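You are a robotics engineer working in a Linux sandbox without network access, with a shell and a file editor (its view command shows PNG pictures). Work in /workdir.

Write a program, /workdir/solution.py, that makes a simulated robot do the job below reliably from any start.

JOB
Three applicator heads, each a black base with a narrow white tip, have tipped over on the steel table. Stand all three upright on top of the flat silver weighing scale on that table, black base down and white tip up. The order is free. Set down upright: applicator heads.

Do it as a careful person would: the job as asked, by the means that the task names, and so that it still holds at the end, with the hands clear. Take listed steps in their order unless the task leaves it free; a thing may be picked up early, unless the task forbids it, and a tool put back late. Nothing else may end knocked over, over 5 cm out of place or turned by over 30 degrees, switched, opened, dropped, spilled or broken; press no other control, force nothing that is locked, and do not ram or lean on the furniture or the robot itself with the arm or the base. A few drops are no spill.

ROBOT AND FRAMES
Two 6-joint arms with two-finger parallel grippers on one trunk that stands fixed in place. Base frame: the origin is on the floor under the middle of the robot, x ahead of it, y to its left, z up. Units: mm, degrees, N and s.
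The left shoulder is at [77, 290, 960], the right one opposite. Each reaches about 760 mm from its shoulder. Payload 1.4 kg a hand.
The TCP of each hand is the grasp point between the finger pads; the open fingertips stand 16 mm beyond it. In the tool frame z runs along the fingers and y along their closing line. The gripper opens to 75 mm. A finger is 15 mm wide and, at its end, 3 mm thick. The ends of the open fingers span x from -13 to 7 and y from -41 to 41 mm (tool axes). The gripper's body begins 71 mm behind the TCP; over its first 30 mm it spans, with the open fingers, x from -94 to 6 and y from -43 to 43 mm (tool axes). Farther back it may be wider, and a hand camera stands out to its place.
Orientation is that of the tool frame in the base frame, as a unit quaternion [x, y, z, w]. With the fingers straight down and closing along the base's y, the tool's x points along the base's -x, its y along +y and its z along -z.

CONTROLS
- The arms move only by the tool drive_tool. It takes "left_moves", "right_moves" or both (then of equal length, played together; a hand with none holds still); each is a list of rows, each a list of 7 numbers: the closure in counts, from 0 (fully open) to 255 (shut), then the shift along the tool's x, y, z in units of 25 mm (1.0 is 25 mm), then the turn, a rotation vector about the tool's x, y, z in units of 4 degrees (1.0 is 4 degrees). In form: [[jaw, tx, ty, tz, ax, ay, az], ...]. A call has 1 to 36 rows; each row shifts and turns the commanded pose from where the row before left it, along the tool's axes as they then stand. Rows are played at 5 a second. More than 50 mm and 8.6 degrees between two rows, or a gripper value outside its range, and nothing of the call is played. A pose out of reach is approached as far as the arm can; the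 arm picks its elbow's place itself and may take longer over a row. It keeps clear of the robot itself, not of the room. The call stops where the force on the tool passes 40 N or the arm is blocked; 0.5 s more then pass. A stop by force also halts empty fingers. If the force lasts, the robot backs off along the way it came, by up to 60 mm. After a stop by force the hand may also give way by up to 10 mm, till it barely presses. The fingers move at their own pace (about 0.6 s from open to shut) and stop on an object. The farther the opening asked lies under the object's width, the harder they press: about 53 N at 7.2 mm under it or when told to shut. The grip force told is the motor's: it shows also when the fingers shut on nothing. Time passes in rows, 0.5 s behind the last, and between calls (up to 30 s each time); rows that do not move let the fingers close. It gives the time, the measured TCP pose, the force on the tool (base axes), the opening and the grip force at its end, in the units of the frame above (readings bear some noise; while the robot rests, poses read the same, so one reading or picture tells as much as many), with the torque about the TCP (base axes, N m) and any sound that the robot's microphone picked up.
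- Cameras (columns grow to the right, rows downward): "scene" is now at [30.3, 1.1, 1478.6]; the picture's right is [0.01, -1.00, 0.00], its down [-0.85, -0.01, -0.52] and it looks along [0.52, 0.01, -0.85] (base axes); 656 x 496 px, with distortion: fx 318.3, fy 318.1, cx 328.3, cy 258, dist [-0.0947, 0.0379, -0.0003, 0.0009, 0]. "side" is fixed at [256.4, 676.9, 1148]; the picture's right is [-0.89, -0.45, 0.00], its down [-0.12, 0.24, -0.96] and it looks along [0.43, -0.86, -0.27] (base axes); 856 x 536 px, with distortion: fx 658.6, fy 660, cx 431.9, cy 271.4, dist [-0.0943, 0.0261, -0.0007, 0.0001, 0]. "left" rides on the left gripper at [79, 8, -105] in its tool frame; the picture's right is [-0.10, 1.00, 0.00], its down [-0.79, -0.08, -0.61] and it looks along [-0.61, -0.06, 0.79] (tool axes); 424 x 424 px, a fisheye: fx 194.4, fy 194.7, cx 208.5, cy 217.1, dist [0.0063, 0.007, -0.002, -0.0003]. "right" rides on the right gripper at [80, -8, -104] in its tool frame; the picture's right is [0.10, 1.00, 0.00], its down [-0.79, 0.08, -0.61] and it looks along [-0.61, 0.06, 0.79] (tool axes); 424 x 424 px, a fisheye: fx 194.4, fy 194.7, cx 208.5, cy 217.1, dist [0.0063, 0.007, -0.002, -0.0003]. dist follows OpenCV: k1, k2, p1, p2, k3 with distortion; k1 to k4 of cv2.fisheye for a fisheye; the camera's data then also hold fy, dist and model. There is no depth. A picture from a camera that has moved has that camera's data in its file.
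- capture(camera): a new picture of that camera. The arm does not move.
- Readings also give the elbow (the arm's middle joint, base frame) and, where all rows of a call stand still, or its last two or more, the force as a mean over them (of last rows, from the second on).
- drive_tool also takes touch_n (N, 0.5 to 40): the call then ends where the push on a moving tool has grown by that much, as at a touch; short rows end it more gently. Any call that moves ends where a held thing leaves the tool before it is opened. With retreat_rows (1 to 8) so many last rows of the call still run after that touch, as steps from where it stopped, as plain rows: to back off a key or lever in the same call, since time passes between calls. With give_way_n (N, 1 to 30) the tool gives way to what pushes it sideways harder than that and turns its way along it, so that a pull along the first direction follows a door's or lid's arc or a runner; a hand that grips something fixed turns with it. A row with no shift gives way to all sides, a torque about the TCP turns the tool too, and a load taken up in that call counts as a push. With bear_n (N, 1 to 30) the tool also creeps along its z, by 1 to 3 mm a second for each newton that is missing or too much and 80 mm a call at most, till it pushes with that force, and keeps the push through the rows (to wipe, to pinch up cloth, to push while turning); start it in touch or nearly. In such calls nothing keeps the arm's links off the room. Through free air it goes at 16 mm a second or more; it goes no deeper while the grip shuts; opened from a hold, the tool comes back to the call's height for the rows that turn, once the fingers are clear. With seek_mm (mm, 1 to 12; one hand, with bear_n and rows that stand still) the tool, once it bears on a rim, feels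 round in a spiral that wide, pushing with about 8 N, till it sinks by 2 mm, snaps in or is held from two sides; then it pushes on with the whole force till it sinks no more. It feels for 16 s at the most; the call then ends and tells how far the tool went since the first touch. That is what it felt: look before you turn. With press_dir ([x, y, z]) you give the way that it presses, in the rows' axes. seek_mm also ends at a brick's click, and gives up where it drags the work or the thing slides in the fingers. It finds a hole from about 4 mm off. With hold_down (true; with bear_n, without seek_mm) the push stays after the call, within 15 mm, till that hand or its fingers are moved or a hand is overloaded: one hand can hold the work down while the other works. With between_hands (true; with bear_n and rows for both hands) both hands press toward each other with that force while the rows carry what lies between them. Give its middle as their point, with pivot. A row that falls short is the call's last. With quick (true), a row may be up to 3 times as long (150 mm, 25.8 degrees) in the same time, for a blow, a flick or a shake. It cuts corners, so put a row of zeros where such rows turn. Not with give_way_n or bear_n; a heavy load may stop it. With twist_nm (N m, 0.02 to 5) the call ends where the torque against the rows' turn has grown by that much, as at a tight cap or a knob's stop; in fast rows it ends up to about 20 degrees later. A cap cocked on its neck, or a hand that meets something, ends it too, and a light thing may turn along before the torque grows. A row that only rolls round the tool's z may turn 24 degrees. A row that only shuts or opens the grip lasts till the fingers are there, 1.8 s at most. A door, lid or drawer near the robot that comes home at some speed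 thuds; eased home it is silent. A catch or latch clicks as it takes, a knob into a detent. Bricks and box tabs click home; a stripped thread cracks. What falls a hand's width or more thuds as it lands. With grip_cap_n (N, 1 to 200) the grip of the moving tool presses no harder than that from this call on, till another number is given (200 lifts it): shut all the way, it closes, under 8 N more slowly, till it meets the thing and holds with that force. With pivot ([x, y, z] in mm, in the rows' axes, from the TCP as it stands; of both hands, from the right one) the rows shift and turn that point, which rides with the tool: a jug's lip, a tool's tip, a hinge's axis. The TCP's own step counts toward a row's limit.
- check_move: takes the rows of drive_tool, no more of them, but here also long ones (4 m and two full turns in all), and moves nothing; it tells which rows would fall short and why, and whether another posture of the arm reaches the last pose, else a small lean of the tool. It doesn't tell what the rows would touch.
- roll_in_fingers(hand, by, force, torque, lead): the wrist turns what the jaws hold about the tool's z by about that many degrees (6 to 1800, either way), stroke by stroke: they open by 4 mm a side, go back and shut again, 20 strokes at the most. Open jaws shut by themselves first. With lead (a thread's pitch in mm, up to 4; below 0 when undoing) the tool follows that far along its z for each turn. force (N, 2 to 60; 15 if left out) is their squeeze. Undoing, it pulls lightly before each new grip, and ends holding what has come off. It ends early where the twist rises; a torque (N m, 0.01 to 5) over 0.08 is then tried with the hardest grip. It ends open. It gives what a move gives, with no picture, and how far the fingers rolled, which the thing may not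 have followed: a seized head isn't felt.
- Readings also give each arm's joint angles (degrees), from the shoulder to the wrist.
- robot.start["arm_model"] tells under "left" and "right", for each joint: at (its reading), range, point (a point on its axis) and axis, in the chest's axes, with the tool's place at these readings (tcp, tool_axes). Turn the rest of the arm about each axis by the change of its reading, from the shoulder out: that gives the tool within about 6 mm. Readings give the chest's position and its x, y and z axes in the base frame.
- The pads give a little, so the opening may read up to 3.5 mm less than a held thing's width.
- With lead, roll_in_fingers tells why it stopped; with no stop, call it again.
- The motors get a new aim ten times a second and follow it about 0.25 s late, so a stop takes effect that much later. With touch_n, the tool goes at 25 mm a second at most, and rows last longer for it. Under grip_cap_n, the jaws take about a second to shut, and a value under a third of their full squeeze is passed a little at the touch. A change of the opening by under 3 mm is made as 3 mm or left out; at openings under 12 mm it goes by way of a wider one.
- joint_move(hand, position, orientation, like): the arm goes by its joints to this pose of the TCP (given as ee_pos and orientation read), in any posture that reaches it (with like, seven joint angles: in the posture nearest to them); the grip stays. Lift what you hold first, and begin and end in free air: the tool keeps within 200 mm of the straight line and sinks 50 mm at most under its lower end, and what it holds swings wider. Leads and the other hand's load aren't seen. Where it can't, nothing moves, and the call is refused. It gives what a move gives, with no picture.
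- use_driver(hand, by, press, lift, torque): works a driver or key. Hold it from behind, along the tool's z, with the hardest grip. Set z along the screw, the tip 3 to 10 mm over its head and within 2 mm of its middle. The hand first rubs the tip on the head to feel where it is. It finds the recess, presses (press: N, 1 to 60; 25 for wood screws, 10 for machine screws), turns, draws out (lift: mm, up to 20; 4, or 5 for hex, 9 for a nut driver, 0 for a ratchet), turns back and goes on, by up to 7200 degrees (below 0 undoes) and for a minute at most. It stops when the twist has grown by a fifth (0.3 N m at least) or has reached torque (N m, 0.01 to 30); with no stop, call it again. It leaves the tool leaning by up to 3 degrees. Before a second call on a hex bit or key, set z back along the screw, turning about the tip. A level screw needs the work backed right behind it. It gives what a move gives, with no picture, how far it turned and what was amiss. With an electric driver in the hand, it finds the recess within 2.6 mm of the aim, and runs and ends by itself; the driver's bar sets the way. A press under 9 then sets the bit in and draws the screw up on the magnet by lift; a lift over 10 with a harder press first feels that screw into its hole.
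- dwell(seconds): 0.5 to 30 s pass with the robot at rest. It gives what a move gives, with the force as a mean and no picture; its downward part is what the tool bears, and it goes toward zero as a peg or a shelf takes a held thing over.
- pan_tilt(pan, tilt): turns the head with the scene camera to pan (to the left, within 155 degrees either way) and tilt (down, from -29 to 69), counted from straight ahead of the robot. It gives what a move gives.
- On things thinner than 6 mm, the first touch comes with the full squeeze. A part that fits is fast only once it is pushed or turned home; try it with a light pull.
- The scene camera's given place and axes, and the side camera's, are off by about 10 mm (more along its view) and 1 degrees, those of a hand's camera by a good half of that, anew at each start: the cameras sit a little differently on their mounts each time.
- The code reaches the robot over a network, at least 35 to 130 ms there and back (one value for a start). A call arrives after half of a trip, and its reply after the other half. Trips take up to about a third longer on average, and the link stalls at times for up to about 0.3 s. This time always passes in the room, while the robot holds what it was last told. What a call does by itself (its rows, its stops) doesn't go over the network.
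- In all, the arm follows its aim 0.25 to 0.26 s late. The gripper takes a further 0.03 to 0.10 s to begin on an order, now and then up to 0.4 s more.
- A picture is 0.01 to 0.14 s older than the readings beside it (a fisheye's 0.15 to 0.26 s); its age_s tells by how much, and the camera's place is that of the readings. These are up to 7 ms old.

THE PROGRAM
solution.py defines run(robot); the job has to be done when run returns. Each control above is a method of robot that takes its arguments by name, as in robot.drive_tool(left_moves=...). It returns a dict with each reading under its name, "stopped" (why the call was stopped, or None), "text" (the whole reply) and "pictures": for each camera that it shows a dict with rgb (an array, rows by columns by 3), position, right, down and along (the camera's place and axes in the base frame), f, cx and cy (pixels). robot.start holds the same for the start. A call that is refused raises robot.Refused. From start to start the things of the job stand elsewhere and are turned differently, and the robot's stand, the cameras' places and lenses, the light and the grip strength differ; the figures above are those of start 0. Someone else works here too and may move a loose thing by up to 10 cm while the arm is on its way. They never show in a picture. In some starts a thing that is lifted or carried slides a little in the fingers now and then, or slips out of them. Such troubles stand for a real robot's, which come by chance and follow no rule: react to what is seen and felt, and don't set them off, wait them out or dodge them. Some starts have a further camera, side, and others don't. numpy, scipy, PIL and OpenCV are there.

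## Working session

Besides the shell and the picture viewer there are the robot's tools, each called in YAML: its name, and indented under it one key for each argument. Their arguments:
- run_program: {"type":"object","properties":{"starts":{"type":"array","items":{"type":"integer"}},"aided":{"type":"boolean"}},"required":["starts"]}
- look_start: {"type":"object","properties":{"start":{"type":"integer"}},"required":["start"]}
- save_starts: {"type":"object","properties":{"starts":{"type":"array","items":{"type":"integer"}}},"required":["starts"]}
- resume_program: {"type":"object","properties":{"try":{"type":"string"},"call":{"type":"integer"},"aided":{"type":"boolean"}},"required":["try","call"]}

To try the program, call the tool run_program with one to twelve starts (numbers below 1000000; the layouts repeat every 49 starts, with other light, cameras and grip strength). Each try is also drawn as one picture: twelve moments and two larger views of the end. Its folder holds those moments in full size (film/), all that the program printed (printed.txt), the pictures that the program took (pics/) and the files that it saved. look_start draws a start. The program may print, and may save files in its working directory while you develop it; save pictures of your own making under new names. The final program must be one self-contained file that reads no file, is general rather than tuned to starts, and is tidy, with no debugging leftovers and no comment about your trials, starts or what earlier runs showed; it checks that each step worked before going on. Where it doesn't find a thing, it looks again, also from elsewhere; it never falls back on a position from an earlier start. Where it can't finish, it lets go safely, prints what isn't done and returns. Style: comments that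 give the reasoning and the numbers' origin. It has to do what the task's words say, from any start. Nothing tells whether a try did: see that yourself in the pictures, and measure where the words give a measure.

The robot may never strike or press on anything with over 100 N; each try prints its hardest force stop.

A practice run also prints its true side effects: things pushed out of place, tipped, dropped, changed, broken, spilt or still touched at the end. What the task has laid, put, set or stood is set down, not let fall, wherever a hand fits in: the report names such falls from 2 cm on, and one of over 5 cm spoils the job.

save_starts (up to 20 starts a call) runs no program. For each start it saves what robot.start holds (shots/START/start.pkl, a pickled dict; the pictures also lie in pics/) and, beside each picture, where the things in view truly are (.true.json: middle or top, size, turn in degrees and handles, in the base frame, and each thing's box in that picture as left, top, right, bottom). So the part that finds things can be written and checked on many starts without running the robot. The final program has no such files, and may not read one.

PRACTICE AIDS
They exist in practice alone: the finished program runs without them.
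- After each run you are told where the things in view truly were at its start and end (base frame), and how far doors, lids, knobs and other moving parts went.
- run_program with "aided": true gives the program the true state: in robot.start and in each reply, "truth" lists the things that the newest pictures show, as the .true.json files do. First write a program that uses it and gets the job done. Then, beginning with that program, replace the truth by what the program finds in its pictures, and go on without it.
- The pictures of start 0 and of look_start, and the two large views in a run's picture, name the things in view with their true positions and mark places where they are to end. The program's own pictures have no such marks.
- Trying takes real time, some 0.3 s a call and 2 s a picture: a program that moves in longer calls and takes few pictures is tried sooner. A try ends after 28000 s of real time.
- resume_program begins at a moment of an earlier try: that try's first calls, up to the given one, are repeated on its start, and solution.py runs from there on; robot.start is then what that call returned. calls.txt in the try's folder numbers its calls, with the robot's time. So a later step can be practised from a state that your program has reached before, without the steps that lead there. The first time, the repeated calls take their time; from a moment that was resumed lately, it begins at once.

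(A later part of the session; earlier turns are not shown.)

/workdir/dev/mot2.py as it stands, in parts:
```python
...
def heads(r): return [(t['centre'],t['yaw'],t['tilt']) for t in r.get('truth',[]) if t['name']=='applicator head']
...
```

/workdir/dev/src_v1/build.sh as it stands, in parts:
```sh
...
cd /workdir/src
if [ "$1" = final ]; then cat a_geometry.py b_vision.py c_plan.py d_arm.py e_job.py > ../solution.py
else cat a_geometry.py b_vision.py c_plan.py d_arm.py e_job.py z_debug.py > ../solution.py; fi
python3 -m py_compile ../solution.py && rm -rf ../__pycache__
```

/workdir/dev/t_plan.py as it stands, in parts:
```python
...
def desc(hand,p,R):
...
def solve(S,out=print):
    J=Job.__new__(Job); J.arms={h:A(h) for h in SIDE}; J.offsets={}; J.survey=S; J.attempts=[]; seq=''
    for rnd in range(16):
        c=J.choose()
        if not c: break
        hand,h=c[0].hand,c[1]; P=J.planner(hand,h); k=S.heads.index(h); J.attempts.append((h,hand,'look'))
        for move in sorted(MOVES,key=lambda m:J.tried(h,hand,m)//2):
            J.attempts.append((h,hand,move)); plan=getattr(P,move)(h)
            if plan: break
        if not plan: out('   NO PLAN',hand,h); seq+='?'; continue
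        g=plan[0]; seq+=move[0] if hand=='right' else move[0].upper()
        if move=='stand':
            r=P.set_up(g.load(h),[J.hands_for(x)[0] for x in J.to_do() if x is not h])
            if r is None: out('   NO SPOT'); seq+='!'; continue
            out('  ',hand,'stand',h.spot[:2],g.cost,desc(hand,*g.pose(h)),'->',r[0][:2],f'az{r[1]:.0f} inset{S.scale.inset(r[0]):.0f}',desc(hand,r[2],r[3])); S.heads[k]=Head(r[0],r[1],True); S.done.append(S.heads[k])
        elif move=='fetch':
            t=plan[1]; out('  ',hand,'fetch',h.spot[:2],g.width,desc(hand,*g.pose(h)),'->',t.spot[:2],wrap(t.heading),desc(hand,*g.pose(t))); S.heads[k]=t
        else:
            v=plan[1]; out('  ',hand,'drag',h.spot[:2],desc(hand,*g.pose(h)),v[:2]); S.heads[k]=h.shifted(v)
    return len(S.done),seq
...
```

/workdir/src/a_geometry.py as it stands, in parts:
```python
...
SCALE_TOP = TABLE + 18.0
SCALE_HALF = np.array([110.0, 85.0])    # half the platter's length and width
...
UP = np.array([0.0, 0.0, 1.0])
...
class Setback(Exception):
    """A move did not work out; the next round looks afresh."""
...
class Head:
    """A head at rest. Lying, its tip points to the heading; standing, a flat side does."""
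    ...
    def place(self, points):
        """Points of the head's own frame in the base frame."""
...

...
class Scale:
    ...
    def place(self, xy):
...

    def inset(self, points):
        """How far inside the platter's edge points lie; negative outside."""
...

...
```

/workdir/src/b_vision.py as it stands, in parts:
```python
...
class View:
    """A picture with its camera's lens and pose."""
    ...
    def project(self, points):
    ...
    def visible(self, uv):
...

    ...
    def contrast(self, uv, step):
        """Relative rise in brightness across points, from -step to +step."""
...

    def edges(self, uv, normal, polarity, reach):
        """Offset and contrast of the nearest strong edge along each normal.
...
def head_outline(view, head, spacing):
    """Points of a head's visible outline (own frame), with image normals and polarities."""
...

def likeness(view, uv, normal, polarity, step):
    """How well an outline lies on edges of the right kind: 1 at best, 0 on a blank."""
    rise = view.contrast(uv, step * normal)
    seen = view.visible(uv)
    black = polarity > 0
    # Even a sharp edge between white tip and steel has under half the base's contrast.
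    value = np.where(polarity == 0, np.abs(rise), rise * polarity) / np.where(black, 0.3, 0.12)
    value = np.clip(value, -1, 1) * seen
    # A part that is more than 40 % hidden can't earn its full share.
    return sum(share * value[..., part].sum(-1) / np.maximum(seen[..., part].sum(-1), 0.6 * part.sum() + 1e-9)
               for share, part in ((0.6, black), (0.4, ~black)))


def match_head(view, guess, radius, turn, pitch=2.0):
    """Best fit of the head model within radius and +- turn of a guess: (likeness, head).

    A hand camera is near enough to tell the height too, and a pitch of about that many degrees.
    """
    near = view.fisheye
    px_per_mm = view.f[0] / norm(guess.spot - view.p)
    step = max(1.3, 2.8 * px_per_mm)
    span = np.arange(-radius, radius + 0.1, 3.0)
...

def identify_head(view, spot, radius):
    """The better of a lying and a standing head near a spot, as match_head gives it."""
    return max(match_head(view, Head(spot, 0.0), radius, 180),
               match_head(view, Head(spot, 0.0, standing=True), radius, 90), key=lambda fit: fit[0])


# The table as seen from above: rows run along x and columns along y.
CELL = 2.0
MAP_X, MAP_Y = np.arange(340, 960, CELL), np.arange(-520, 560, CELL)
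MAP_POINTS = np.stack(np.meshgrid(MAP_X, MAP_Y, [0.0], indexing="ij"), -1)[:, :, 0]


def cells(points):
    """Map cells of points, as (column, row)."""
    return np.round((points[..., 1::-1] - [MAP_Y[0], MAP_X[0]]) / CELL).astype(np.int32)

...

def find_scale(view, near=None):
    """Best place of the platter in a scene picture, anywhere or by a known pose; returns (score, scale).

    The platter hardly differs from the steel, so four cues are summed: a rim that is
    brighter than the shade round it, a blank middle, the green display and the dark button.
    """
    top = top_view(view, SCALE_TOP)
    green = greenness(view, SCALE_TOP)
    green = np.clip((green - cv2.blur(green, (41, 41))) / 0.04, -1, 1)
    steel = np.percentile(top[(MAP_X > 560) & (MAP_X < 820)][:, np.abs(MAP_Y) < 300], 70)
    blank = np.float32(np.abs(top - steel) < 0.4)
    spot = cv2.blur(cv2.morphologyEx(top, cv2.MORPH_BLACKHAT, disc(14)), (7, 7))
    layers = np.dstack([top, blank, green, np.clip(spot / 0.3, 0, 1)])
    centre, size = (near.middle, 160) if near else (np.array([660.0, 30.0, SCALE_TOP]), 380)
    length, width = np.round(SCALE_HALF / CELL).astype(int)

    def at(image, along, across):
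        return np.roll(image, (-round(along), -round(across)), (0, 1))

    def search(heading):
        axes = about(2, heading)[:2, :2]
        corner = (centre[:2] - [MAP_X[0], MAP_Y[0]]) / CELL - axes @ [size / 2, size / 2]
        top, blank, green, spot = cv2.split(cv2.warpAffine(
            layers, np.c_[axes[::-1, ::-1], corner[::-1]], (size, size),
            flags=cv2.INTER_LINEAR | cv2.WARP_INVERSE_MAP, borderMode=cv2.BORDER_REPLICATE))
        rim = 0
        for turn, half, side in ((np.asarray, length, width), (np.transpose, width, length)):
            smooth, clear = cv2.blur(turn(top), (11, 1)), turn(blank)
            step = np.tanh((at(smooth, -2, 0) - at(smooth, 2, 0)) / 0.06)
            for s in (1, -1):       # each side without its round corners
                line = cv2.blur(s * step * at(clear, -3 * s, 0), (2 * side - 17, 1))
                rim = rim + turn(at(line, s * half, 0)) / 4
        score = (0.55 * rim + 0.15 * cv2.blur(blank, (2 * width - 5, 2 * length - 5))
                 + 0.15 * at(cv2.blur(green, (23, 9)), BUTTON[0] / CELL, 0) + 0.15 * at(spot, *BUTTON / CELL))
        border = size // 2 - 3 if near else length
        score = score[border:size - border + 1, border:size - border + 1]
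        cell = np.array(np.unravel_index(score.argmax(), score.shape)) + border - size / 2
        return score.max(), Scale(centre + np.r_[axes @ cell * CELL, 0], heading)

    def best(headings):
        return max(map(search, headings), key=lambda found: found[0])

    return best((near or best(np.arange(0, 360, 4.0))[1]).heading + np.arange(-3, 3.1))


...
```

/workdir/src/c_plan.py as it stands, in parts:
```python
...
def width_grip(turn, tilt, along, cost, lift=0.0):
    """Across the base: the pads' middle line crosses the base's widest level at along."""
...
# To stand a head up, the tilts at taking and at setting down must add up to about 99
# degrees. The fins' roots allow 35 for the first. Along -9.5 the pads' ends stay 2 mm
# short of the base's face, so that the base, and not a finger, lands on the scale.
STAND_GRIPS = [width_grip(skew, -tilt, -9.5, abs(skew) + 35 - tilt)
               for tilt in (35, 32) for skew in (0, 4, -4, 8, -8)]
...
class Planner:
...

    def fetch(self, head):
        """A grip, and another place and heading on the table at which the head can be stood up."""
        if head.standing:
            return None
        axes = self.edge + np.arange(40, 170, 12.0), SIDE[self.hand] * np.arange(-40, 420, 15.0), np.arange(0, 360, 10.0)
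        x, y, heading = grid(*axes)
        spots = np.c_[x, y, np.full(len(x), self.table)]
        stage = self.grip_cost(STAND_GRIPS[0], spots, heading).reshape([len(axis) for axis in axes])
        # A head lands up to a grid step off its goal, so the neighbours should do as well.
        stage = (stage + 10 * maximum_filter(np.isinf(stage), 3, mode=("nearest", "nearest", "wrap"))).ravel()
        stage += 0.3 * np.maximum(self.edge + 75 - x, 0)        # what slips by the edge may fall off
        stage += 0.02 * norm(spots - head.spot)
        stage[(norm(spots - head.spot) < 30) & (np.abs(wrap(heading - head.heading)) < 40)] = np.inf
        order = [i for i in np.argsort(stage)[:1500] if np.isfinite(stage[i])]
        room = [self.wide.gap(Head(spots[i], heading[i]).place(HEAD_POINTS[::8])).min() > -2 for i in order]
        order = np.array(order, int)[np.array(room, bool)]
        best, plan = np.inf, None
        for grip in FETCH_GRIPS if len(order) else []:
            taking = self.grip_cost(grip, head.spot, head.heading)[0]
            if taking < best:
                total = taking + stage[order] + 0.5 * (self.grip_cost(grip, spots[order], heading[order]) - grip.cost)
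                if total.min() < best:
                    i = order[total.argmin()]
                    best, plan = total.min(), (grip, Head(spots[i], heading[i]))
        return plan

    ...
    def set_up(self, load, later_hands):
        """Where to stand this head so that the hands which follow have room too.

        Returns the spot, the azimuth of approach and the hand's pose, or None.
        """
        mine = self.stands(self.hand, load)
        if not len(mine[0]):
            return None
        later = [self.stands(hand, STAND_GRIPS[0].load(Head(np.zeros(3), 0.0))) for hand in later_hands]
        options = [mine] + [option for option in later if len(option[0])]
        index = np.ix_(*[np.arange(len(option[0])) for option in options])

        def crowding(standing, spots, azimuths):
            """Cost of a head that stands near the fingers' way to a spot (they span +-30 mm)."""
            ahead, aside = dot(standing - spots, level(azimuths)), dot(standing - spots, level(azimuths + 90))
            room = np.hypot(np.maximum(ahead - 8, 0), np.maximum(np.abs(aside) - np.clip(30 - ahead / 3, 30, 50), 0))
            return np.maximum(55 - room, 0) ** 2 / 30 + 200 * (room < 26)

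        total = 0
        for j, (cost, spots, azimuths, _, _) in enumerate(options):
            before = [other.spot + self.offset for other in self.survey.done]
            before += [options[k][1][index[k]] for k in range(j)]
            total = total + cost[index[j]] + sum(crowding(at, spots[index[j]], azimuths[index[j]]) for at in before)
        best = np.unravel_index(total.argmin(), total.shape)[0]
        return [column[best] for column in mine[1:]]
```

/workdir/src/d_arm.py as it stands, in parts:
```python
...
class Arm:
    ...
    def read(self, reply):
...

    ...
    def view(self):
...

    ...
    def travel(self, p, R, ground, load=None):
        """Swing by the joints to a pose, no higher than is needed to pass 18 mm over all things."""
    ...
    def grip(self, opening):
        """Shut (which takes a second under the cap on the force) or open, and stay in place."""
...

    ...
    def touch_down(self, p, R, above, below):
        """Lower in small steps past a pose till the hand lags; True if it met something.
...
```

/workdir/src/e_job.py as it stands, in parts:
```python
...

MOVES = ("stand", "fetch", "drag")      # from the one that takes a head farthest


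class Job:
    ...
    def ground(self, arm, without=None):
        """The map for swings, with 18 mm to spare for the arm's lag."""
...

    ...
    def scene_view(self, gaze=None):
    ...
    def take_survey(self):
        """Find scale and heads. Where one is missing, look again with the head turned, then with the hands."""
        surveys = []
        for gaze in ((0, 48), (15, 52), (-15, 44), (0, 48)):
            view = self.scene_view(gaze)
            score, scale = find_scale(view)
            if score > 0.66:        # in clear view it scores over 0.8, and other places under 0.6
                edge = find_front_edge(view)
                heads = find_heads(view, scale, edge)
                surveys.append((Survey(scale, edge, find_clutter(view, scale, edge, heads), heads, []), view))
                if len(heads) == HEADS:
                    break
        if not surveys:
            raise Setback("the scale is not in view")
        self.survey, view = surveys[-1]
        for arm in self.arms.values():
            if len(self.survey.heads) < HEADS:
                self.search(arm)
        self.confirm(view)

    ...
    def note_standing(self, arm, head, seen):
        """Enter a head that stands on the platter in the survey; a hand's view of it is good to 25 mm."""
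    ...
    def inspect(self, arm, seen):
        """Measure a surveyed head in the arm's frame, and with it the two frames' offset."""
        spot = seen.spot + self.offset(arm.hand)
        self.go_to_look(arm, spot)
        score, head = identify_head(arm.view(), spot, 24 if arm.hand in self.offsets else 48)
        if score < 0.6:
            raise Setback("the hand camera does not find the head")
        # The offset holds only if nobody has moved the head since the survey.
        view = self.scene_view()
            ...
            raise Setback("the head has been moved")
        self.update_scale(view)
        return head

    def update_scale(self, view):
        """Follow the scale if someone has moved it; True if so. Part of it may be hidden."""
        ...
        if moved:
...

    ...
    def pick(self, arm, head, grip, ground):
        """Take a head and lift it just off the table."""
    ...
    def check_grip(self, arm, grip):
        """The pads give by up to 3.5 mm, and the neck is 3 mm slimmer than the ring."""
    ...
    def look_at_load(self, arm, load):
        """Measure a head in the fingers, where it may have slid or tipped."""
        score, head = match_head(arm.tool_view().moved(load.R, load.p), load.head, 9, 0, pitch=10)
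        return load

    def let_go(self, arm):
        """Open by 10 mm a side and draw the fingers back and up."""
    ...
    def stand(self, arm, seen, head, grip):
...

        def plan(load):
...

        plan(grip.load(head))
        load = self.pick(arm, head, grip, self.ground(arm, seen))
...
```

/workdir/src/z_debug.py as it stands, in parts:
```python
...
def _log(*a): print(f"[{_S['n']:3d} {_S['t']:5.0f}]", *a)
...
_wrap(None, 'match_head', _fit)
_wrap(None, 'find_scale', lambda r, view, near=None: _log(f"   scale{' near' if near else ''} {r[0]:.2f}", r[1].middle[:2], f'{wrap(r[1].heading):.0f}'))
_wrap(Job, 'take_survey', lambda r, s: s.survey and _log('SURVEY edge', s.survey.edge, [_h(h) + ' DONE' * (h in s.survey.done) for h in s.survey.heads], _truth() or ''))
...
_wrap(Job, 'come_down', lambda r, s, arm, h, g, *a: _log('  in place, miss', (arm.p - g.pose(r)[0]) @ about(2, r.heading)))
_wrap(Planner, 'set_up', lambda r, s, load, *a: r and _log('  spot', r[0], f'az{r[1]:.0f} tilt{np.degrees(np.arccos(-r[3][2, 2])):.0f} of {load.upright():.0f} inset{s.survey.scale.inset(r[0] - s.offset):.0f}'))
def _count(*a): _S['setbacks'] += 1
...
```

```bash
cd /workdir/src; python3 - <<'EOF'
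def sub(fn, old, new):
    s=open(fn).read(); assert s.count(old)==1, (fn, old, s.count(old)); open(fn,'w').write(s.replace(old,new))
v='b_vision.py'
s=open(v).read()
a=s.index('def likeness'); b=s.index('def match_head')
s=s[:a]+'''def edge_values(view, uv, normal, polarity, step):
    """How well points lie on edges of the right kind: 1 at best, 0 on a blank."""
    rise = view.contrast(uv, step * normal)
    # Even a sharp edge between white tip and steel has under half the base's contrast.
    return np.clip(np.where(polarity == 0, np.abs(rise), rise * polarity) / np.where(polarity > 0, 0.3, 0.12), -1, 1)


def likeness(view, uv, normal, polarity, step):
    """Mean edge value of a head's outline, with 60 % of the weight on the black base."""
    seen, black = view.visible(uv), polarity > 0
    value = edge_values(view, uv, normal, polarity, step) * seen
    # A part that is more than 40 % hidden can't earn its full share.
    return sum(share * value[..., part].sum(-1) / np.maximum(seen[..., part].sum(-1), 0.6 * part.sum() + 1e-9)
               for share, part in ((0.6, black), (0.4, ~black)))


'''+s[b:]
a=s.index('def identify_head'); b=s.index('# The table as seen from above')
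s=s[:a]+'''def identify_head(view, spot, radius):
    """A lying or a standing head near a spot, whichever accounts for more of the picture's edges.

    Likeness alone won't do: a lying head seen end-on fits the base of a standing one.
    """
    def support(fit):
        points, normal, polarity = head_outline(view, fit[1], 1.0)
        uv = view.project(fit[1].place(points))
        return ((edge_values(view, uv, normal, polarity, 1.3) - 0.35) * view.visible(uv)).sum()    # 0.35 is chance

    return max(match_head(view, Head(spot, 0.0), radius, 180),
               match_head(view, Head(spot, 0.0, standing=True), radius, 90), key=support)


'''+s[b:]
open(v,'w').write(s)
sub(v,'''def find_scale(view, near=None):
    """Best place of the platter in a scene picture, anywhere or by a known pose; returns (score, scale).
''','''def find_scale(view, centre=(660.0, 30.0), reach=260, heading=None):
    """Best place of the platter within reach of a centre, in a scene picture: (score, scale).
''')
sub(v,'''    centre, size = (near.middle, 160) if near else (np.array([660.0, 30.0, SCALE_TOP]), 380)
    length, width = np.round(SCALE_HALF / CELL).astype(int)
''','''    length, width = np.round(SCALE_HALF / CELL).astype(int)
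    centre, size = np.r_[centre[:2], SCALE_TOP], 2 * (length + 10 + int(reach / CELL))
    beyond = np.hypot(*(np.indices((size, size)) - size / 2)) * CELL > reach
''')
sub(v,'''        border = size // 2 - 3 if near else length
        score = score[border:size - border + 1, border:size - border + 1]
        cell = np.array(np.unravel_index(score.argmax(), score.shape)) + border - size / 2
''','''        score[beyond] = -1
        cell = np.array(np.unravel_index(score.argmax(), score.shape)) - size / 2
''')
sub(v,'''    return best((near or best(np.arange(0, 360, 4.0))[1]).heading + np.arange(-3, 3.1))''',
'''    if heading is None:
        heading = best(np.arange(0, 360, 4.0))[1].heading
    return best(heading + np.arange(-3, 3.1))''')
p='c_plan.py'
sub(p,'''Along -9.5 the pads' ends stay 2 mm
# short of the base's face, so that the base, and not a finger, lands on the scale.
STAND_GRIPS = [width_grip(skew, -tilt, -9.5,''','''Along -12 the pads cover the ring
# but end 1 mm short of the base's face, so that the base, and not a finger, lands first.
STAND_GRIPS = [width_grip(skew, -tilt, -12,''')
j='e_job.py'
s=open(j).read()
a=s.index('    def update_scale'); b=s.index('    # Moves')
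s=s[:a]+'''    def follow_scale(self, view):
        """Follow the scale if someone has moved it; False if it seems to have, but too much is hidden."""
        scale = self.survey.scale
        stay = find_scale(view, scale.middle, 6, scale.heading)[0]
        score, scale = find_scale(view, scale.middle, 130)
        if score > max(stay + 0.08, CLEAR_VIEW):
            self.survey.scale = scale
        return not stay + 0.08 < score <= CLEAR_VIEW

'''+s[b:]
s=s.replace('self.update_scale(view)','self.follow_scale(view)')
s=s.replace('''            if score > 0.66:        # in clear view it scores over 0.8, and other places under 0.6
''','''            if score > CLEAR_VIEW:
''')
s=s.replace('''# from the one that takes a head farthest
''','''# from the one that takes a head farthest
CLEAR_VIEW = 0.66       # in clear view the scale scores over 0.8, and other places under 0.6
''')
s=s.replace('''load.head, 9, 0, pitch=10)
        return load
''','''load.head, 9, 0, pitch=10)
        return replace(load, head=head) if score > 0.7 else load
''')
a=s.index('        plan(grip.load(head))'); b=s.index('    def fetch')
s=s[:a]+'''        def carry(height):
            spot, p, R = plan(load)
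            arm.travel(p + height * UP, R, self.ground(arm, seen), load.points())
            self.check_grip(arm, grip)
            return spot, p, R

        plan(grip.load(head))
        load = self.pick(arm, head, grip, self.ground(arm, seen))
        self.follow_scale(self.scene_view())
        carry(26)
        if not self.follow_scale(self.scene_view()):       # get the hand out of the way and see
            arm.travel(load.p + 20 * UP, load.R, self.ground(arm, seen), load.points())
            self.follow_scale(self.scene_view())
            carry(26)
        load = self.look_at_load(arm, load)
        spot, p, R = carry(20)
        if not arm.touch_down(p, R, 12, 20):
            raise Setback("the scale is not under the head")
        self.check_grip(arm, grip)
        self.let_go(arm)
        score, stood = identify_head(arm.view(), spot, 21)
        if score < 0.55 or not stood.standing:
            raise Setback("the head was not seen to stay upright")
        self.note_standing(arm, stood, seen)

'''+s[b:]
open(j,'w').write(s)
sub(p,'Returns the spot, the azimuth of approach and the hand\'s pose, or None.','Returns the spot and the hand\'s pose, or None.')
sub(p,'return [column[best] for column in mine[1:]]','return [mine[column][best] for column in (1, 3, 4)]')
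z='z_debug.py'
sub(z,'''lambda r, view, near=None: _log(f"   scale{' near' if near else ''} {r[0]:.2f}"''','''lambda r, view, *a: _log(f"   scale {a[1:2]} {r[0]:.2f}"''')
sub(z,'''f'az{r[1]:.0f} tilt{np.degrees(np.arccos(-r[3][2, 2])):.0f}''','''f'az{np.degrees(np.arctan2(r[2][1, 2], r[2][0, 2])):.0f} tilt{np.degrees(np.arccos(-r[2][2, 2])):.0f}''')
t='../dev/t_plan.py'
sub(t,"f'az{r[1]:.0f} inset{S.scale.inset(r[0]):.0f}',desc(hand,r[2],r[3])); S.heads[k]=Head(r[0],r[1],True)","f'inset{S.scale.inset(r[0]):.0f}',desc(hand,r[1],r[2])); S.heads[k]=Head(r[0],np.degrees(np.arctan2(r[2][1,2],r[2][0,2])),True)")
EOF
./build.sh; cd ../dev; cat > t7.py <<'EOF'
from t_scene import *
d=glob.glob(f'/workdir/runs/{sys.argv[1]}*')[0]
fs=sorted(glob.glob(d+'/pics/*scene.png'),key=lambda f:int(f.split('/')[-1].split('_')[0]))[1:]
S=find_scale(View(load(fs[0])))[1]
for f in fs:
    v=View(load(f)); t=time.time(); a=find_scale(v,S.middle,6,S.heading)[0]; b,s=find_scale(v,S.middle,130)
    if a>0.9: continue
    wrong=[find_scale(v,S.middle+o,6,S.heading)[0] for o in ([40,0,0],[-60,0,0],[0,50,0],[0,-80,0],[40,40,0])]
    print(f.split('/')[-1],f'{a:.2f} {b:.2f}',s.middle-S.middle,s.heading,np.round(wrong,2).tolist(),f'{time.time()-t:.1f}')
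EOF
python3 t7.py 008; python3 t_scene.py | awk '{print $2}' | sort | head -3; python3 t_plan.py 0 42
```

```text
053_scene.png 0.47 0.48 [-82.2  90.1   0. ] 212.0 [0.18000000715255737, 0.17000000178813934, 0.20999999344348907, 0.1599999964237213, 0.15000000596046448] 0.5
132_scene.png 0.74 0.74 [1.7 2.3 0. ] 8.0 [0.1899999976158142, 0.1599999964237213, 0.36000001430511475, 0.10999999940395355, 0.20000000298023224] 0.5
196_scene.png 0.78 0.78 [0. 0. 0.] 8.0 [0.20999999344348907, 0.17000000178813934, 0.27000001072883606, 0.3100000023841858, 0.14000000059604645] 0.5
214_scene.png 0.78 0.78 [ 0.2 -2.   0. ] 7.0 [0.23999999463558197, 0.28999999165534973, 0.25, 0.33000001311302185, 0.23000000417232513] 0.5
0.59
0.59
0.59
   right stand [ 600. -132.] 11 tilt32 D496 roll106 -> [610.9  48.9] inset70 tilt58 D472 roll21
   right drag [ 700. -132.] tilt48 D465 roll90 [-135.   -11.1]
   right stand [ 565.  -143.1] 7 tilt32 D498 roll90 -> [568.4  -7.6] inset50 tilt64 D368 roll9
   left fetch [630. 188.] 43.7 tilt34 D473 roll9 -> [550. 275.] -110.0 tilt34 D376 roll-17
   left stand [550. 275.] 0 tilt35 D449 roll-93 -> [548.7  60.3] inset50 tilt61 D328 roll-0
== 0 [613.  34.] 8.0 (3, 'sdsFS') 1.2s
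   right drag [650. -82.] tilt42 D453 roll91 [-54.   -9.8]
   right drag [596.  -91.8] tilt42 D456 roll53 [-12.  -23.8]
   right fetch [ 584.  -115.6] 30.6 tilt40 D488 roll-61 -> [ 576. -170.] 130.0 tilt40 D499 roll79
   right stand [ 576. -170.] 0 tilt35 D461 roll-105 -> [644.8  53.5] inset70 tilt58 D483 roll10
   right drag [750. -82.] tilt60 D494 roll89 [-154.   -20.4]
   right fetch [ 596.  -102.4] 30.6 tilt40 D502 roll-59 -> [ 576. -170.] 130.0 tilt40 D499 roll79
   right stand [ 576. -170.] 0 tilt35 D461 roll-105 -> [592.   28.9] inset50 tilt61 D409 roll0
   left drag [680. 238.] tilt42 D452 roll-82 [-84.    8.4]
   left fetch [596.  246.4] 43.7 tilt25 D467 roll5 -> [600. 335.] -110.0 tilt25 D463 roll-23
   left stand [600. 335.] 0 tilt35 D476 roll-103 -> [612.4 127.3] inset60 tilt61 D362 roll0
== 42 [632.  75.] -96.0 (3, 'ddfsdfsDFS') 1.9s
```

run_program:
  starts: [994,981,1022,1010]
  aided: true

```text
start 994: the program ran to its end; ended at 277 s after 144 calls; force stops 0; side effects: none; picture: runs/009_start994/film.png
truly, at the start (base frame, mm): applicator head middle [650.0, -82.0, 807.0], turned 0.0 degrees; parts scale middle [661.0, 99.0, 809.0], turned 98.0 degrees; applicator head middle [680.0, 238.0, 807.0], turned 0.0 degrees; applicator head middle [750.0, -82.0, 807.0], turned 0.0 degrees
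truly, at the end (base frame, mm): applicator head middle [644.0, 79.0, 840.0], turned 89.0 degrees; parts scale middle [661.0, 99.0, 809.0], turned 98.0 degrees; applicator head middle [607.0, 132.0, 840.0], turned 73.0 degrees; applicator head middle [572.0, -97.0, 807.0], turned 24.0 degrees
truly, parts that move: parts scale tare button slides from 0 (shut) to 2 (open) mm: -0 at the start, -0 to -0 on the way, -0 at the end; spray bottle trigger turns from 0 (shut) to 20 (open) degrees: -0 at the start, -0 to -0 on the way, -0 at the end; inspection lamp switch slides from 0 (shut) to 2 (open) mm: -0 at the start, -0 to -0 on the way, -0 at the end
  2.6]
[131   254]      err [ 1.7 -0.5  5. ] [-0.1 -1.1  0.1] at [594.7 128.8 843.6] D346 w30.4 F [-1.1  0.9  4. ]
[132   255]      err [ 3.1 -1.2  8.6] [-0.3 -1.5  0.2] at [596.1 128.1 843.2] D347 w30.4 F [-3.3  1.   4.9]
[133   256]    touch True [ 3.7 -0.6 14.1]
[134   258]    grip 50 -> 50.3
[135   260]      err [ 1.2 -0.9  3.6] [-0.1 -0.5 -0. ] at [572.  135.  906.4] D331 w50.3 F [ 4.2 -1.6 -2. ]
[136   260]    fit 0.66 [614.1 114.9 826.4] h-124 d [ 11.2 -11.3   9.6] lean [-0.7  0.6] [([644.0, 79.0, 840.0], 89.0, 0), ([607.0, 132.0, 840.0], 73.0, 0), ([572.0, -97.0, 807.0], 24.0, 99)]
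[136   260]    fit 0.81 [609.  127.1 832.2] h-15 STANDING d [ 6.1  0.9 15.5] lean [-0.4 -1.1] [([644.0, 79.0, 840.0], 89.0, 0), ([607.0, 132.0, 840.0], 73.0, 0), ([572.0, -97.0, 807.0], 24.0, 99)]
[137   265]      err [-0.7  0.9  1.5] [ 0.5 -0.2  0.2] at [299.3 430.9 971.5] D329 w0.0 F [ 3.  -0.2  0.9]
[138   265]    scale () 0.95 [670.7 126.4] 8
[138   265] SURVEY edge 548.0 ['[582.1 -72.2 800. ] h-66', '[654.8 105.5 818. ] h-5 STANDING DONE', '[617.7 157.4 818. ] h-19 STANDING DONE'] [([644.0, 79.0, 840.0], 89.0, 0), ([607.0, 132.0, 840.0], 73.0, 0), ([572.0, -97.0, 807.0], 24.0, 99)]
[139   270]      err [-0.7 -0.2 -2.3] [-0.3  0.4 -0. ] at [ 519.2 -175.5  872.2] D445 w0.0 F [-5.4 -1.6 -0.2]
[140   270]    fit 0.94 [575.7 -90.  794.2] h-65 d [ 0.8  0.3 -0.2] lean [-0.7  0.6] [([644.0, 79.0, 840.0], 89.0, 0), ([607.0, 132.0, 840.0], 73.0, 0), ([572.0, -97.0, 807.0], 24.0, 99)]
[140   270]    fit 0.55 [581.1 -64.9 786.8] h-75 STANDING d [ 6.2 25.4 -7.7] lean [4.2 0.4] [([644.0, 79.0, 840.0], 89.0, 0), ([607.0, 132.0, 840.0], 73.0, 0), ([572.0, -97.0, 807.0], 24.0, 99)]
[141   270]    scale (6,) 0.95 [670.7 126.4] 8
[141   270]    scale (130,) 0.95 [670.7 126.4] 8
[141   270]   inspected right [575.7 -90.  794.2] h-65 offset [ -6.5 -17.7  -5.8]
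Setback: this arm has no way to move the head.
[142   273]      err [-0.4  0.  -5.2] [-0.2  0.6 -0. ] at [ 518.8 -175.5  902. ] D458 w0.0 F [ 1.3 -0.3 -1.9]
[143   277]      err [2.2 1.6 2. ] [-0.3 -0.4  0.2] at [ 302.2 -428.4  972. ] D330 w0.0 F [ 1.9 -0.6  0.6]
[144   277]    scale () 0.95 [670.7 126.4] 8
[144   277] SURVEY edge 548.0 ['[582.1 -72.3 800. ] h-65', '[654.7 105.4 818. ] h-6 STANDING DONE', '[617.7 157.4 818. ] h-18 STANDING DONE'] [([644.0, 79.0, 840.0], 89.0, 0), ([607.0, 132.0, 840.0], 73.0, 0), ([572.0, -97.0, 807.0], 24.0, 99)]
Not done: 1 of the 3 heads could not be stood upright on the scale.
[144   277] end

start 981: the program ran to its end; ended at 374 s after 209 calls; force stops 0; side effects: none; picture: runs/009_start981/film.png
truly, at the start (base frame, mm): applicator head middle [650.0, -182.0, 807.0], turned 0.0 degrees; parts scale middle [689.0, -19.0, 809.0], turned -69.0 degrees; applicator head middle [680.0, 138.0, 807.0], turned 0.0 degrees; applicator head middle [750.0, -182.0, 807.0], turned 0.0 degrees; parts scale tare button middle [629.0, -101.0, 819.0], slid to -0.0 (shut 0.0, open 2.0)
truly, at the end (base frame, mm): applicator head middle [693.0, 5.0, 840.0], turned 114.0 degrees; parts scale middle [689.0, -19.0, 809.0], turned -69.0 degrees; applicator head middle [627.0, -21.0, 840.0], turned 61.0 degrees; applicator head middle [673.0, -61.0, 840.0], turned 119.0 degrees
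truly, parts that move: parts scale tare button slides from 0 (shut) to 2 (open) mm: -0 at the start, -0 to -0 on the way, -0 at the end; spray bottle trigger turns from 0 (shut) to 20 (open) degrees: -0 at the start, -0 to -0 on the way, -0 at the end; inspection lamp switch slides from 0 (shut) to 2 (open) mm: -0 at the start, -0 to -0 on the way, -0 at the end
,) 0.94 [692.4  -2.2] -158
[192   346]    scale (130,) 0.94 [692.4  -2.2] -158
[192   346]   spot [633.7 -14.3 810.3] az-29 tilt57 of 60 inset50
[193   352]      err [ 0.7 -0.   2.9] [ 0.1  0.1 -0.2] at [624.2  -4.6 853.7] D448 w30.4 F [-1.5  1.8  1.5]
[194   352]    scale (6,) 0.67 [690.6  -2.9] -158
[194   352]    scale (130,) 0.67 [690.6  -2.9] -158
[195   352]    fit 0.98 [603.6 281.3 783.2] h-122 d [ 1.7 -2.4  0.5] lean [-3.6 -0.1] [([693.0, 5.0, 840.0], 114.0, 0), ([626.0, -16.0, 879.0], 61.0, 8), ([673.0, -61.0, 840.0], 119.0, 0)]
[195   352]   spot [633.7 -14.3 810.3] az-29 tilt57 of 60 inset50
[196   354]      err [-0.7 -0.4 -0.4] [-0.3  0.1  0. ] at [621.5  -8.3 843.8] D448 w30.4 F [0.7 0.3 0.8]
[197   355]      err [-0.9  0.1 -0.9] [0.3 0.1 0.1] at [621.3  -7.8 835.3] D448 w30.4 F [-2.2  1.7  1.3]
[198   357]      err [ 0.5 -0.2  1.2] [ 0.2 -0.1  0. ] at [622.7  -8.1 833.4] D448 w30.4 F [ 0.8 -0.3  1.3]
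[199   358]      err [ 0.2 -0.4  0.4] [-0.  -0.1  0.1] at [622.4  -8.3 828.6] D447 w30.4 F [-0.8  0.7  1.6]
[200   360]      err [ 0.7 -0.2  2.5] [-0.  -0.3  0.1] at [622.9  -8.1 826.7] D447 w30.4 F [0.1 0.3 2.1]
[201   361]      err [-0.4 -0.3  0.7] [-0.  -0.1  0.1] at [621.8  -8.2 820.9] D446 w30.4 F [-1.4  0.3  2.4]
[202   362]      err [0.3 0.2 2.3] [-0.3 -0.2 -0.2] at [622.5  -7.7 818.5] D445 w30.4 F [0.8 0.5 1.4]
[203   364]      err [ 1.  -1.6  5.9] [-0.6 -0.8 -0.3] at [623.2  -9.5 818.1] D445 w30.4 F [ 0.  -0.4  2.3]
[204   365]    touch True [ 1.3 -1.6 -5.7]
[205   366]    grip 50 -> 50.4
[206   369]      err [ 1.7 -0.9  1.7] [-0.2 -0.4 -0.1] at [603.9   2.3 881.7] D427 w50.4 F [ 5.8 -2.7 -2. ]
[207   369]    fit 0.96 [645.6 -24.5 796.7] h-21 d [ 12.  -10.2 -13.6] lean [-0.4 -0.2] [([693.0, 5.0, 840.0], 114.0, 0), ([627.0, -21.0, 840.0], 61.0, 0), ([673.0, -61.0, 840.0], 119.0, 0)]
[207   369]    fit 0.84 [627.4 -18.  800.7] h-26 STANDING d [-6.3 -3.7 -9.5] lean [1.8 3.7] [([693.0, 5.0, 840.0], 114.0, 0), ([627.0, -21.0, 840.0], 61.0, 0), ([673.0, -61.0, 840.0], 119.0, 0)]
[208   374]      err [-2.1 -2.4  0.9] [ 0.3 -0.5 -0.1] at [297.9 427.6 970.9] D326 w0.0 F [ 0.9 -0.7  0.4]
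[209   374]    scale () 0.94 [693.7  -2. ] -159
[209   374] SURVEY edge 540.0 ['[631.8  -4.  818. ] h-28 STANDING DONE', '[699.4  21.9 818. ] h29 STANDING DONE', '[678.7 -44.4 818. ] h31 STANDING DONE'] [([693.0, 5.0, 840.0], 114.0, 0), ([627.0, -21.0, 840.0], 61.0, 0), ([673.0, -61.0, 840.0], 119.0, 0)]
All three heads stand upright on the scale.
[209   374] end

start 1022: the program ran to its end; ended at 249 s after 125 calls; force stops 0; side effects: none; picture: runs/009_start1022/film.png
truly, at the start (base frame, mm): applicator head middle [650.0, -82.0, 807.0], turned 0.0 degrees; parts scale middle [632.0, 75.0, 809.0], turned -6.0 degrees; applicator head middle [680.0, 238.0, 807.0], turned 0.0 degrees; applicator head middle [750.0, -82.0, 807.0], turned 0.0 degrees; parts scale tare button middle [678.0, -16.0, 819.0], slid to -0.0 (shut 0.0, open 2.0)
truly, at the end (base frame, mm): applicator head middle [655.0, 52.0, 840.0], turned 112.0 degrees; parts scale middle [632.0, 75.0, 809.0], turned -6.0 degrees; applicator head middle [618.0, 128.0, 840.0], turned 77.0 degrees; applicator head middle [589.0, -95.0, 807.0], turned -6.0 degrees
truly, parts that move: parts scale tare button slides from 0 (shut) to 2 (open) mm: -0 at the start, -0 to -0 on the way, -0 at the end; spray bottle trigger turns from 0 (shut) to 20 (open) degrees: -0 at the start, -0 to -0 on the way, -0 at the end; inspection lamp switch slides from 0 (shut) to 2 (open) mm: -0 at the start, -0 to -0 on the way, -0 at the end
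 1.1]
[112   226]      err [ 0.3 -0.3  0.9] [-0.2 -0.4 -0. ] at [605.2 126.9 847.1] D364 w30.6 F [-1.1  0.   1.9]
[113   227]      err [ 0.9 -0.6  3.7] [-0.2 -0.5 -0. ] at [605.8 126.6 845.9] D364 w30.6 F [0.2 0.  2.2]
[114   228]    touch True [1.8 0.  8.9]
[115   229]    grip 51 -> 50.7
[116   232]      err [-0.3  0.1 -3.7] [ 0.1  0.5 -0.1] at [581.1 135.5 902.3] D350 w50.7 F [ 4.5 -1.1 -1.4]
[117   232]    fit 0.94 [630.6 114.2 830.3] h-37 d [ 16.7 -10.6   6.9] lean [3.4 0.1] [([655.0, 52.0, 840.0], 112.0, 0), ([618.0, 128.0, 840.0], 77.0, 0), ([589.0, -95.0, 807.0], -6.0, 99)]
[117   232]    fit 0.84 [618.3 123.9 834.1] h-12 STANDING d [ 4.4 -0.8 10.8] lean [ 0.1 -1. ] [([655.0, 52.0, 840.0], 112.0, 0), ([618.0, 128.0, 840.0], 77.0, 0), ([589.0, -95.0, 807.0], -6.0, 99)]
[118   236]      err [-1.4 -2.1  0.4] [-0.3 -0.1 -0.2] at [298.6 427.9 970.4] D329 w0.0 F [3.  0.2 0.8]
[119   236]    scale () 0.94 [649.5  75.6] -97
[119   236] SURVEY edge 550.0 ['[603.1 -95.2 800. ] h-95', '[673.3  52.8 818. ] h22 STANDING DONE', '[636.1 129.4 818. ] h-15 STANDING DONE'] [([655.0, 52.0, 840.0], 112.0, 0), ([618.0, 128.0, 840.0], 77.0, 0), ([589.0, -95.0, 807.0], -6.0, 99)]
[120   242]      err [-0.1 -0.2 -0.2] [-0.3 -0.   0.1] at [ 542.4 -174.3  873.8] D465 w0.2 F [-6.5 -1.9 -1.8]
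[121   242]    fit 0.85 [596.5 -88.7 793.8] h-94 d [-1.   0.4 -0.1] lean [-3.8  0.1] [([655.0, 52.0, 840.0], 112.0, 0), ([618.0, 128.0, 840.0], 77.0, 0), ([589.0, -95.0, 807.0], -6.0, 99)]
[121   242]    fit 0.61 [609.4 -59.8 788.3] h89 STANDING d [12.  29.4 -5.7] lean [0.4 0.5] [([655.0, 52.0, 840.0], 112.0, 0), ([618.0, 128.0, 840.0], 77.0, 0), ([589.0, -95.0, 807.0], -6.0, 99)]
[122   242]    scale (6,) 0.96 [649.5  75.6] -96
[122   242]    scale (130,) 0.96 [649.5  75.6] -96
[122   242]   inspected right [596.5 -88.7 793.8] h-94 offset [-6.6  6.5 -6.2]
Setback: this arm has no way to move the head.
[123   245]      err [ 0.4  0.8 -1.9] [-0.   0.1  0. ] at [ 542.8 -173.5  906.9] D478 w0.2 F [ 4.  -0.6 -0.9]
[124   249]      err [-0.5  0.5 -0.2] [-0.  -0.1  0.1] at [ 299.5 -429.5  969.8] D328 w0.2 F [ 2.5 -0.9  0.6]
[125   249]    scale () 0.94 [649.5  75.6] -97
[125   249] SURVEY edge 550.0 ['[603.3 -95.2 800. ] h-94', '[673.4  52.8 818. ] h21 STANDING DONE', '[635.9 129.1 818. ] h-14 STANDING DONE'] [([655.0, 52.0, 840.0], 112.0, 0), ([618.0, 128.0, 840.0], 77.0, 0), ([589.0, -95.0, 807.0], -6.0, 99)]
Not done: 1 of the 3 heads could not be stood upright on the scale.
[125   249] end

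start 1010: the program ran to its end; ended at 347 s after 183 calls; force stops 0; side effects: none; picture: runs/009_start1010/film.png
truly, at the start (base frame, mm): applicator head middle [600.0, -82.0, 807.0], turned 0.0 degrees; parts scale middle [582.0, 115.0, 809.0], turned 91.0 degrees; applicator head middle [630.0, 238.0, 807.0], turned 0.0 degrees; applicator head middle [700.0, -82.0, 807.0], turned 0.0 degrees; parts scale tare button middle [667.0, 171.0, 819.0], slid to -0.0 (shut 0.0, open 2.0)
truly, at the end (base frame, mm): applicator head middle [587.0, 94.0, 840.0], turned 96.0 degrees; parts scale middle [582.0, 115.0, 809.0], turned 91.0 degrees; applicator head middle [540.0, 155.0, 840.0], turned 71.0 degrees; applicator head middle [525.0, 82.0, 840.0], turned 127.0 degrees; empty tray middle [706.0, -430.0, 807.0], turned -90.0 degrees
truly, parts that move: parts scale tare button slides from 0 (shut) to 2 (open) mm: -0 at the start, -0 to -0 on the way, -0 at the end; spray bottle trigger turns from 0 (shut) to 20 (open) degrees: -0 at the start, -0 to -0 on the way, -0 at the end; inspection lamp switch slides from 0 (shut) to 2 (open) mm: -0 at the start, -0 to -0 on the way, -0 at the end
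8 793.2] h114 d [-0.2 -1.4 -1. ] lean [-1.2  0. ] [([587.0, 94.0, 840.0], 96.0, 0), ([555.0, 327.0, 807.0], -154.0, 99), ([525.0, 82.0, 840.0], 127.0, 0)]
[166   318]   in place, miss [ 0.8 -0.2  1.5]
[167   322]    grip 0 -> 30.1
[168   323]      err [-0.4  0.1 -1.7] [ 0.1 -0.3 -0.1] at [557.7 315.8 828.6] D440 w30.1 F [ 0.9  0.1 -1.2]
[169   323]    scale (6,) 0.96 [592. 112.] 0
[169   323]    scale (130,) 0.96 [592. 112.] 0
[169   323]   spot [539.2 155.1 806.2] az-17 tilt59 of 62 inset40
[170   331]      err [ 0.1  0.5 -1.7] [ 0.2  0.2 -0. ] at [528.9 158.1 846.1] D291 w30.1 F [ 1.2 -0.3 -1.3]
[171   331]    scale (6,) 0.77 [592. 110.] 0
[171   331]    scale (130,) 0.77 [592. 110.] 0
[172   331]    fit 0.88 [555.6 321.3 794.4] h114 d [0.5 0.4 1.2] lean [-0.4 -0.1] [([587.0, 94.0, 840.0], 96.0, 0), ([534.0, 158.0, 857.0], 72.0, 3), ([525.0, 82.0, 840.0], 127.0, 0)]
[172   331]   spot [539.2 155.1 806.2] az-17 tilt60 of 63 inset40
[173   333]      err [-1.   0.  -1.3] [0.  0.1 0.1] at [529.2 157.7 840.2] D287 w30.1 F [0.3 0.2 2.2]
[174   334]      err [-0.4  1.2 -1.7] [-0.   0.4  0.2] at [529.8 158.9 831.8] D287 w30.1 F [-0.6  0.2  2.9]
[175   335]      err [0.1 0.9 0.3] [ 0.3  0.2 -0.2] at [530.3 158.6 829.8] D287 w30.1 F [ 0.  -0.4  1.4]
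[176   336]      err [0.6 0.  2.9] [ 0.3 -0.2 -0.3] at [530.8 157.7 828.4] D287 w30.1 F [-1.2  0.7  2.6]
[177   338]      err [ 4.3 -1.9  6.7] [-0.6 -1.3  0.1] at [534.5 155.8 828.2] D287 w30.1 F [-1.1  0.2  3.2]
[178   339]    touch True [ 4.5 -2.6  6.9]
[179   340]    grip 50 -> 50.2
[180   343]      err [1.8 0.4 0.8] [-0.  -0.4  0.2] at [511.4 163.2 888.6] D273 w50.2 F [ 2.9 -1.3 -1.2]
[181   343]    fit 0.94 [559.5 145.9 810.3] h-31 d [20.3 -9.2  4.1] lean [-2.6  0.8] [([587.0, 94.0, 840.0], 96.0, 0), ([540.0, 155.0, 840.0], 71.0, 0), ([525.0, 82.0, 840.0], 127.0, 0)]
[181   343]    fit 0.86 [543.3 156.  813. ] h-18 STANDING d [4.1 0.9 6.8] lean [ 1.6 -1.4] [([587.0, 94.0, 840.0], 96.0, 0), ([540.0, 155.0, 840.0], 71.0, 0), ([525.0, 82.0, 840.0], 127.0, 0)]
[182   347]      err [-1.  -0.6  2.5] [-0.1 -0.   0.2] at [299.  429.4 972.5] D330 w0.0 F [ 1.3 -0.3 -2.4]
[183   347]    scale () 0.95 [592. 112.] 0
[183   347] SURVEY edge 492.0 ['[596.9  90.4 818. ] h9 STANDING DONE', '[551.3 152.3 818. ] h-21 STANDING DONE', '[533.5  80.4 818. ] h39 STANDING DONE'] [([587.0, 94.0, 840.0], 96.0, 0), ([540.0, 155.0, 840.0], 71.0, 0), ([525.0, 82.0, 840.0], 127.0, 0)]
All three heads stand upright on the scale.
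[183   347] end
```

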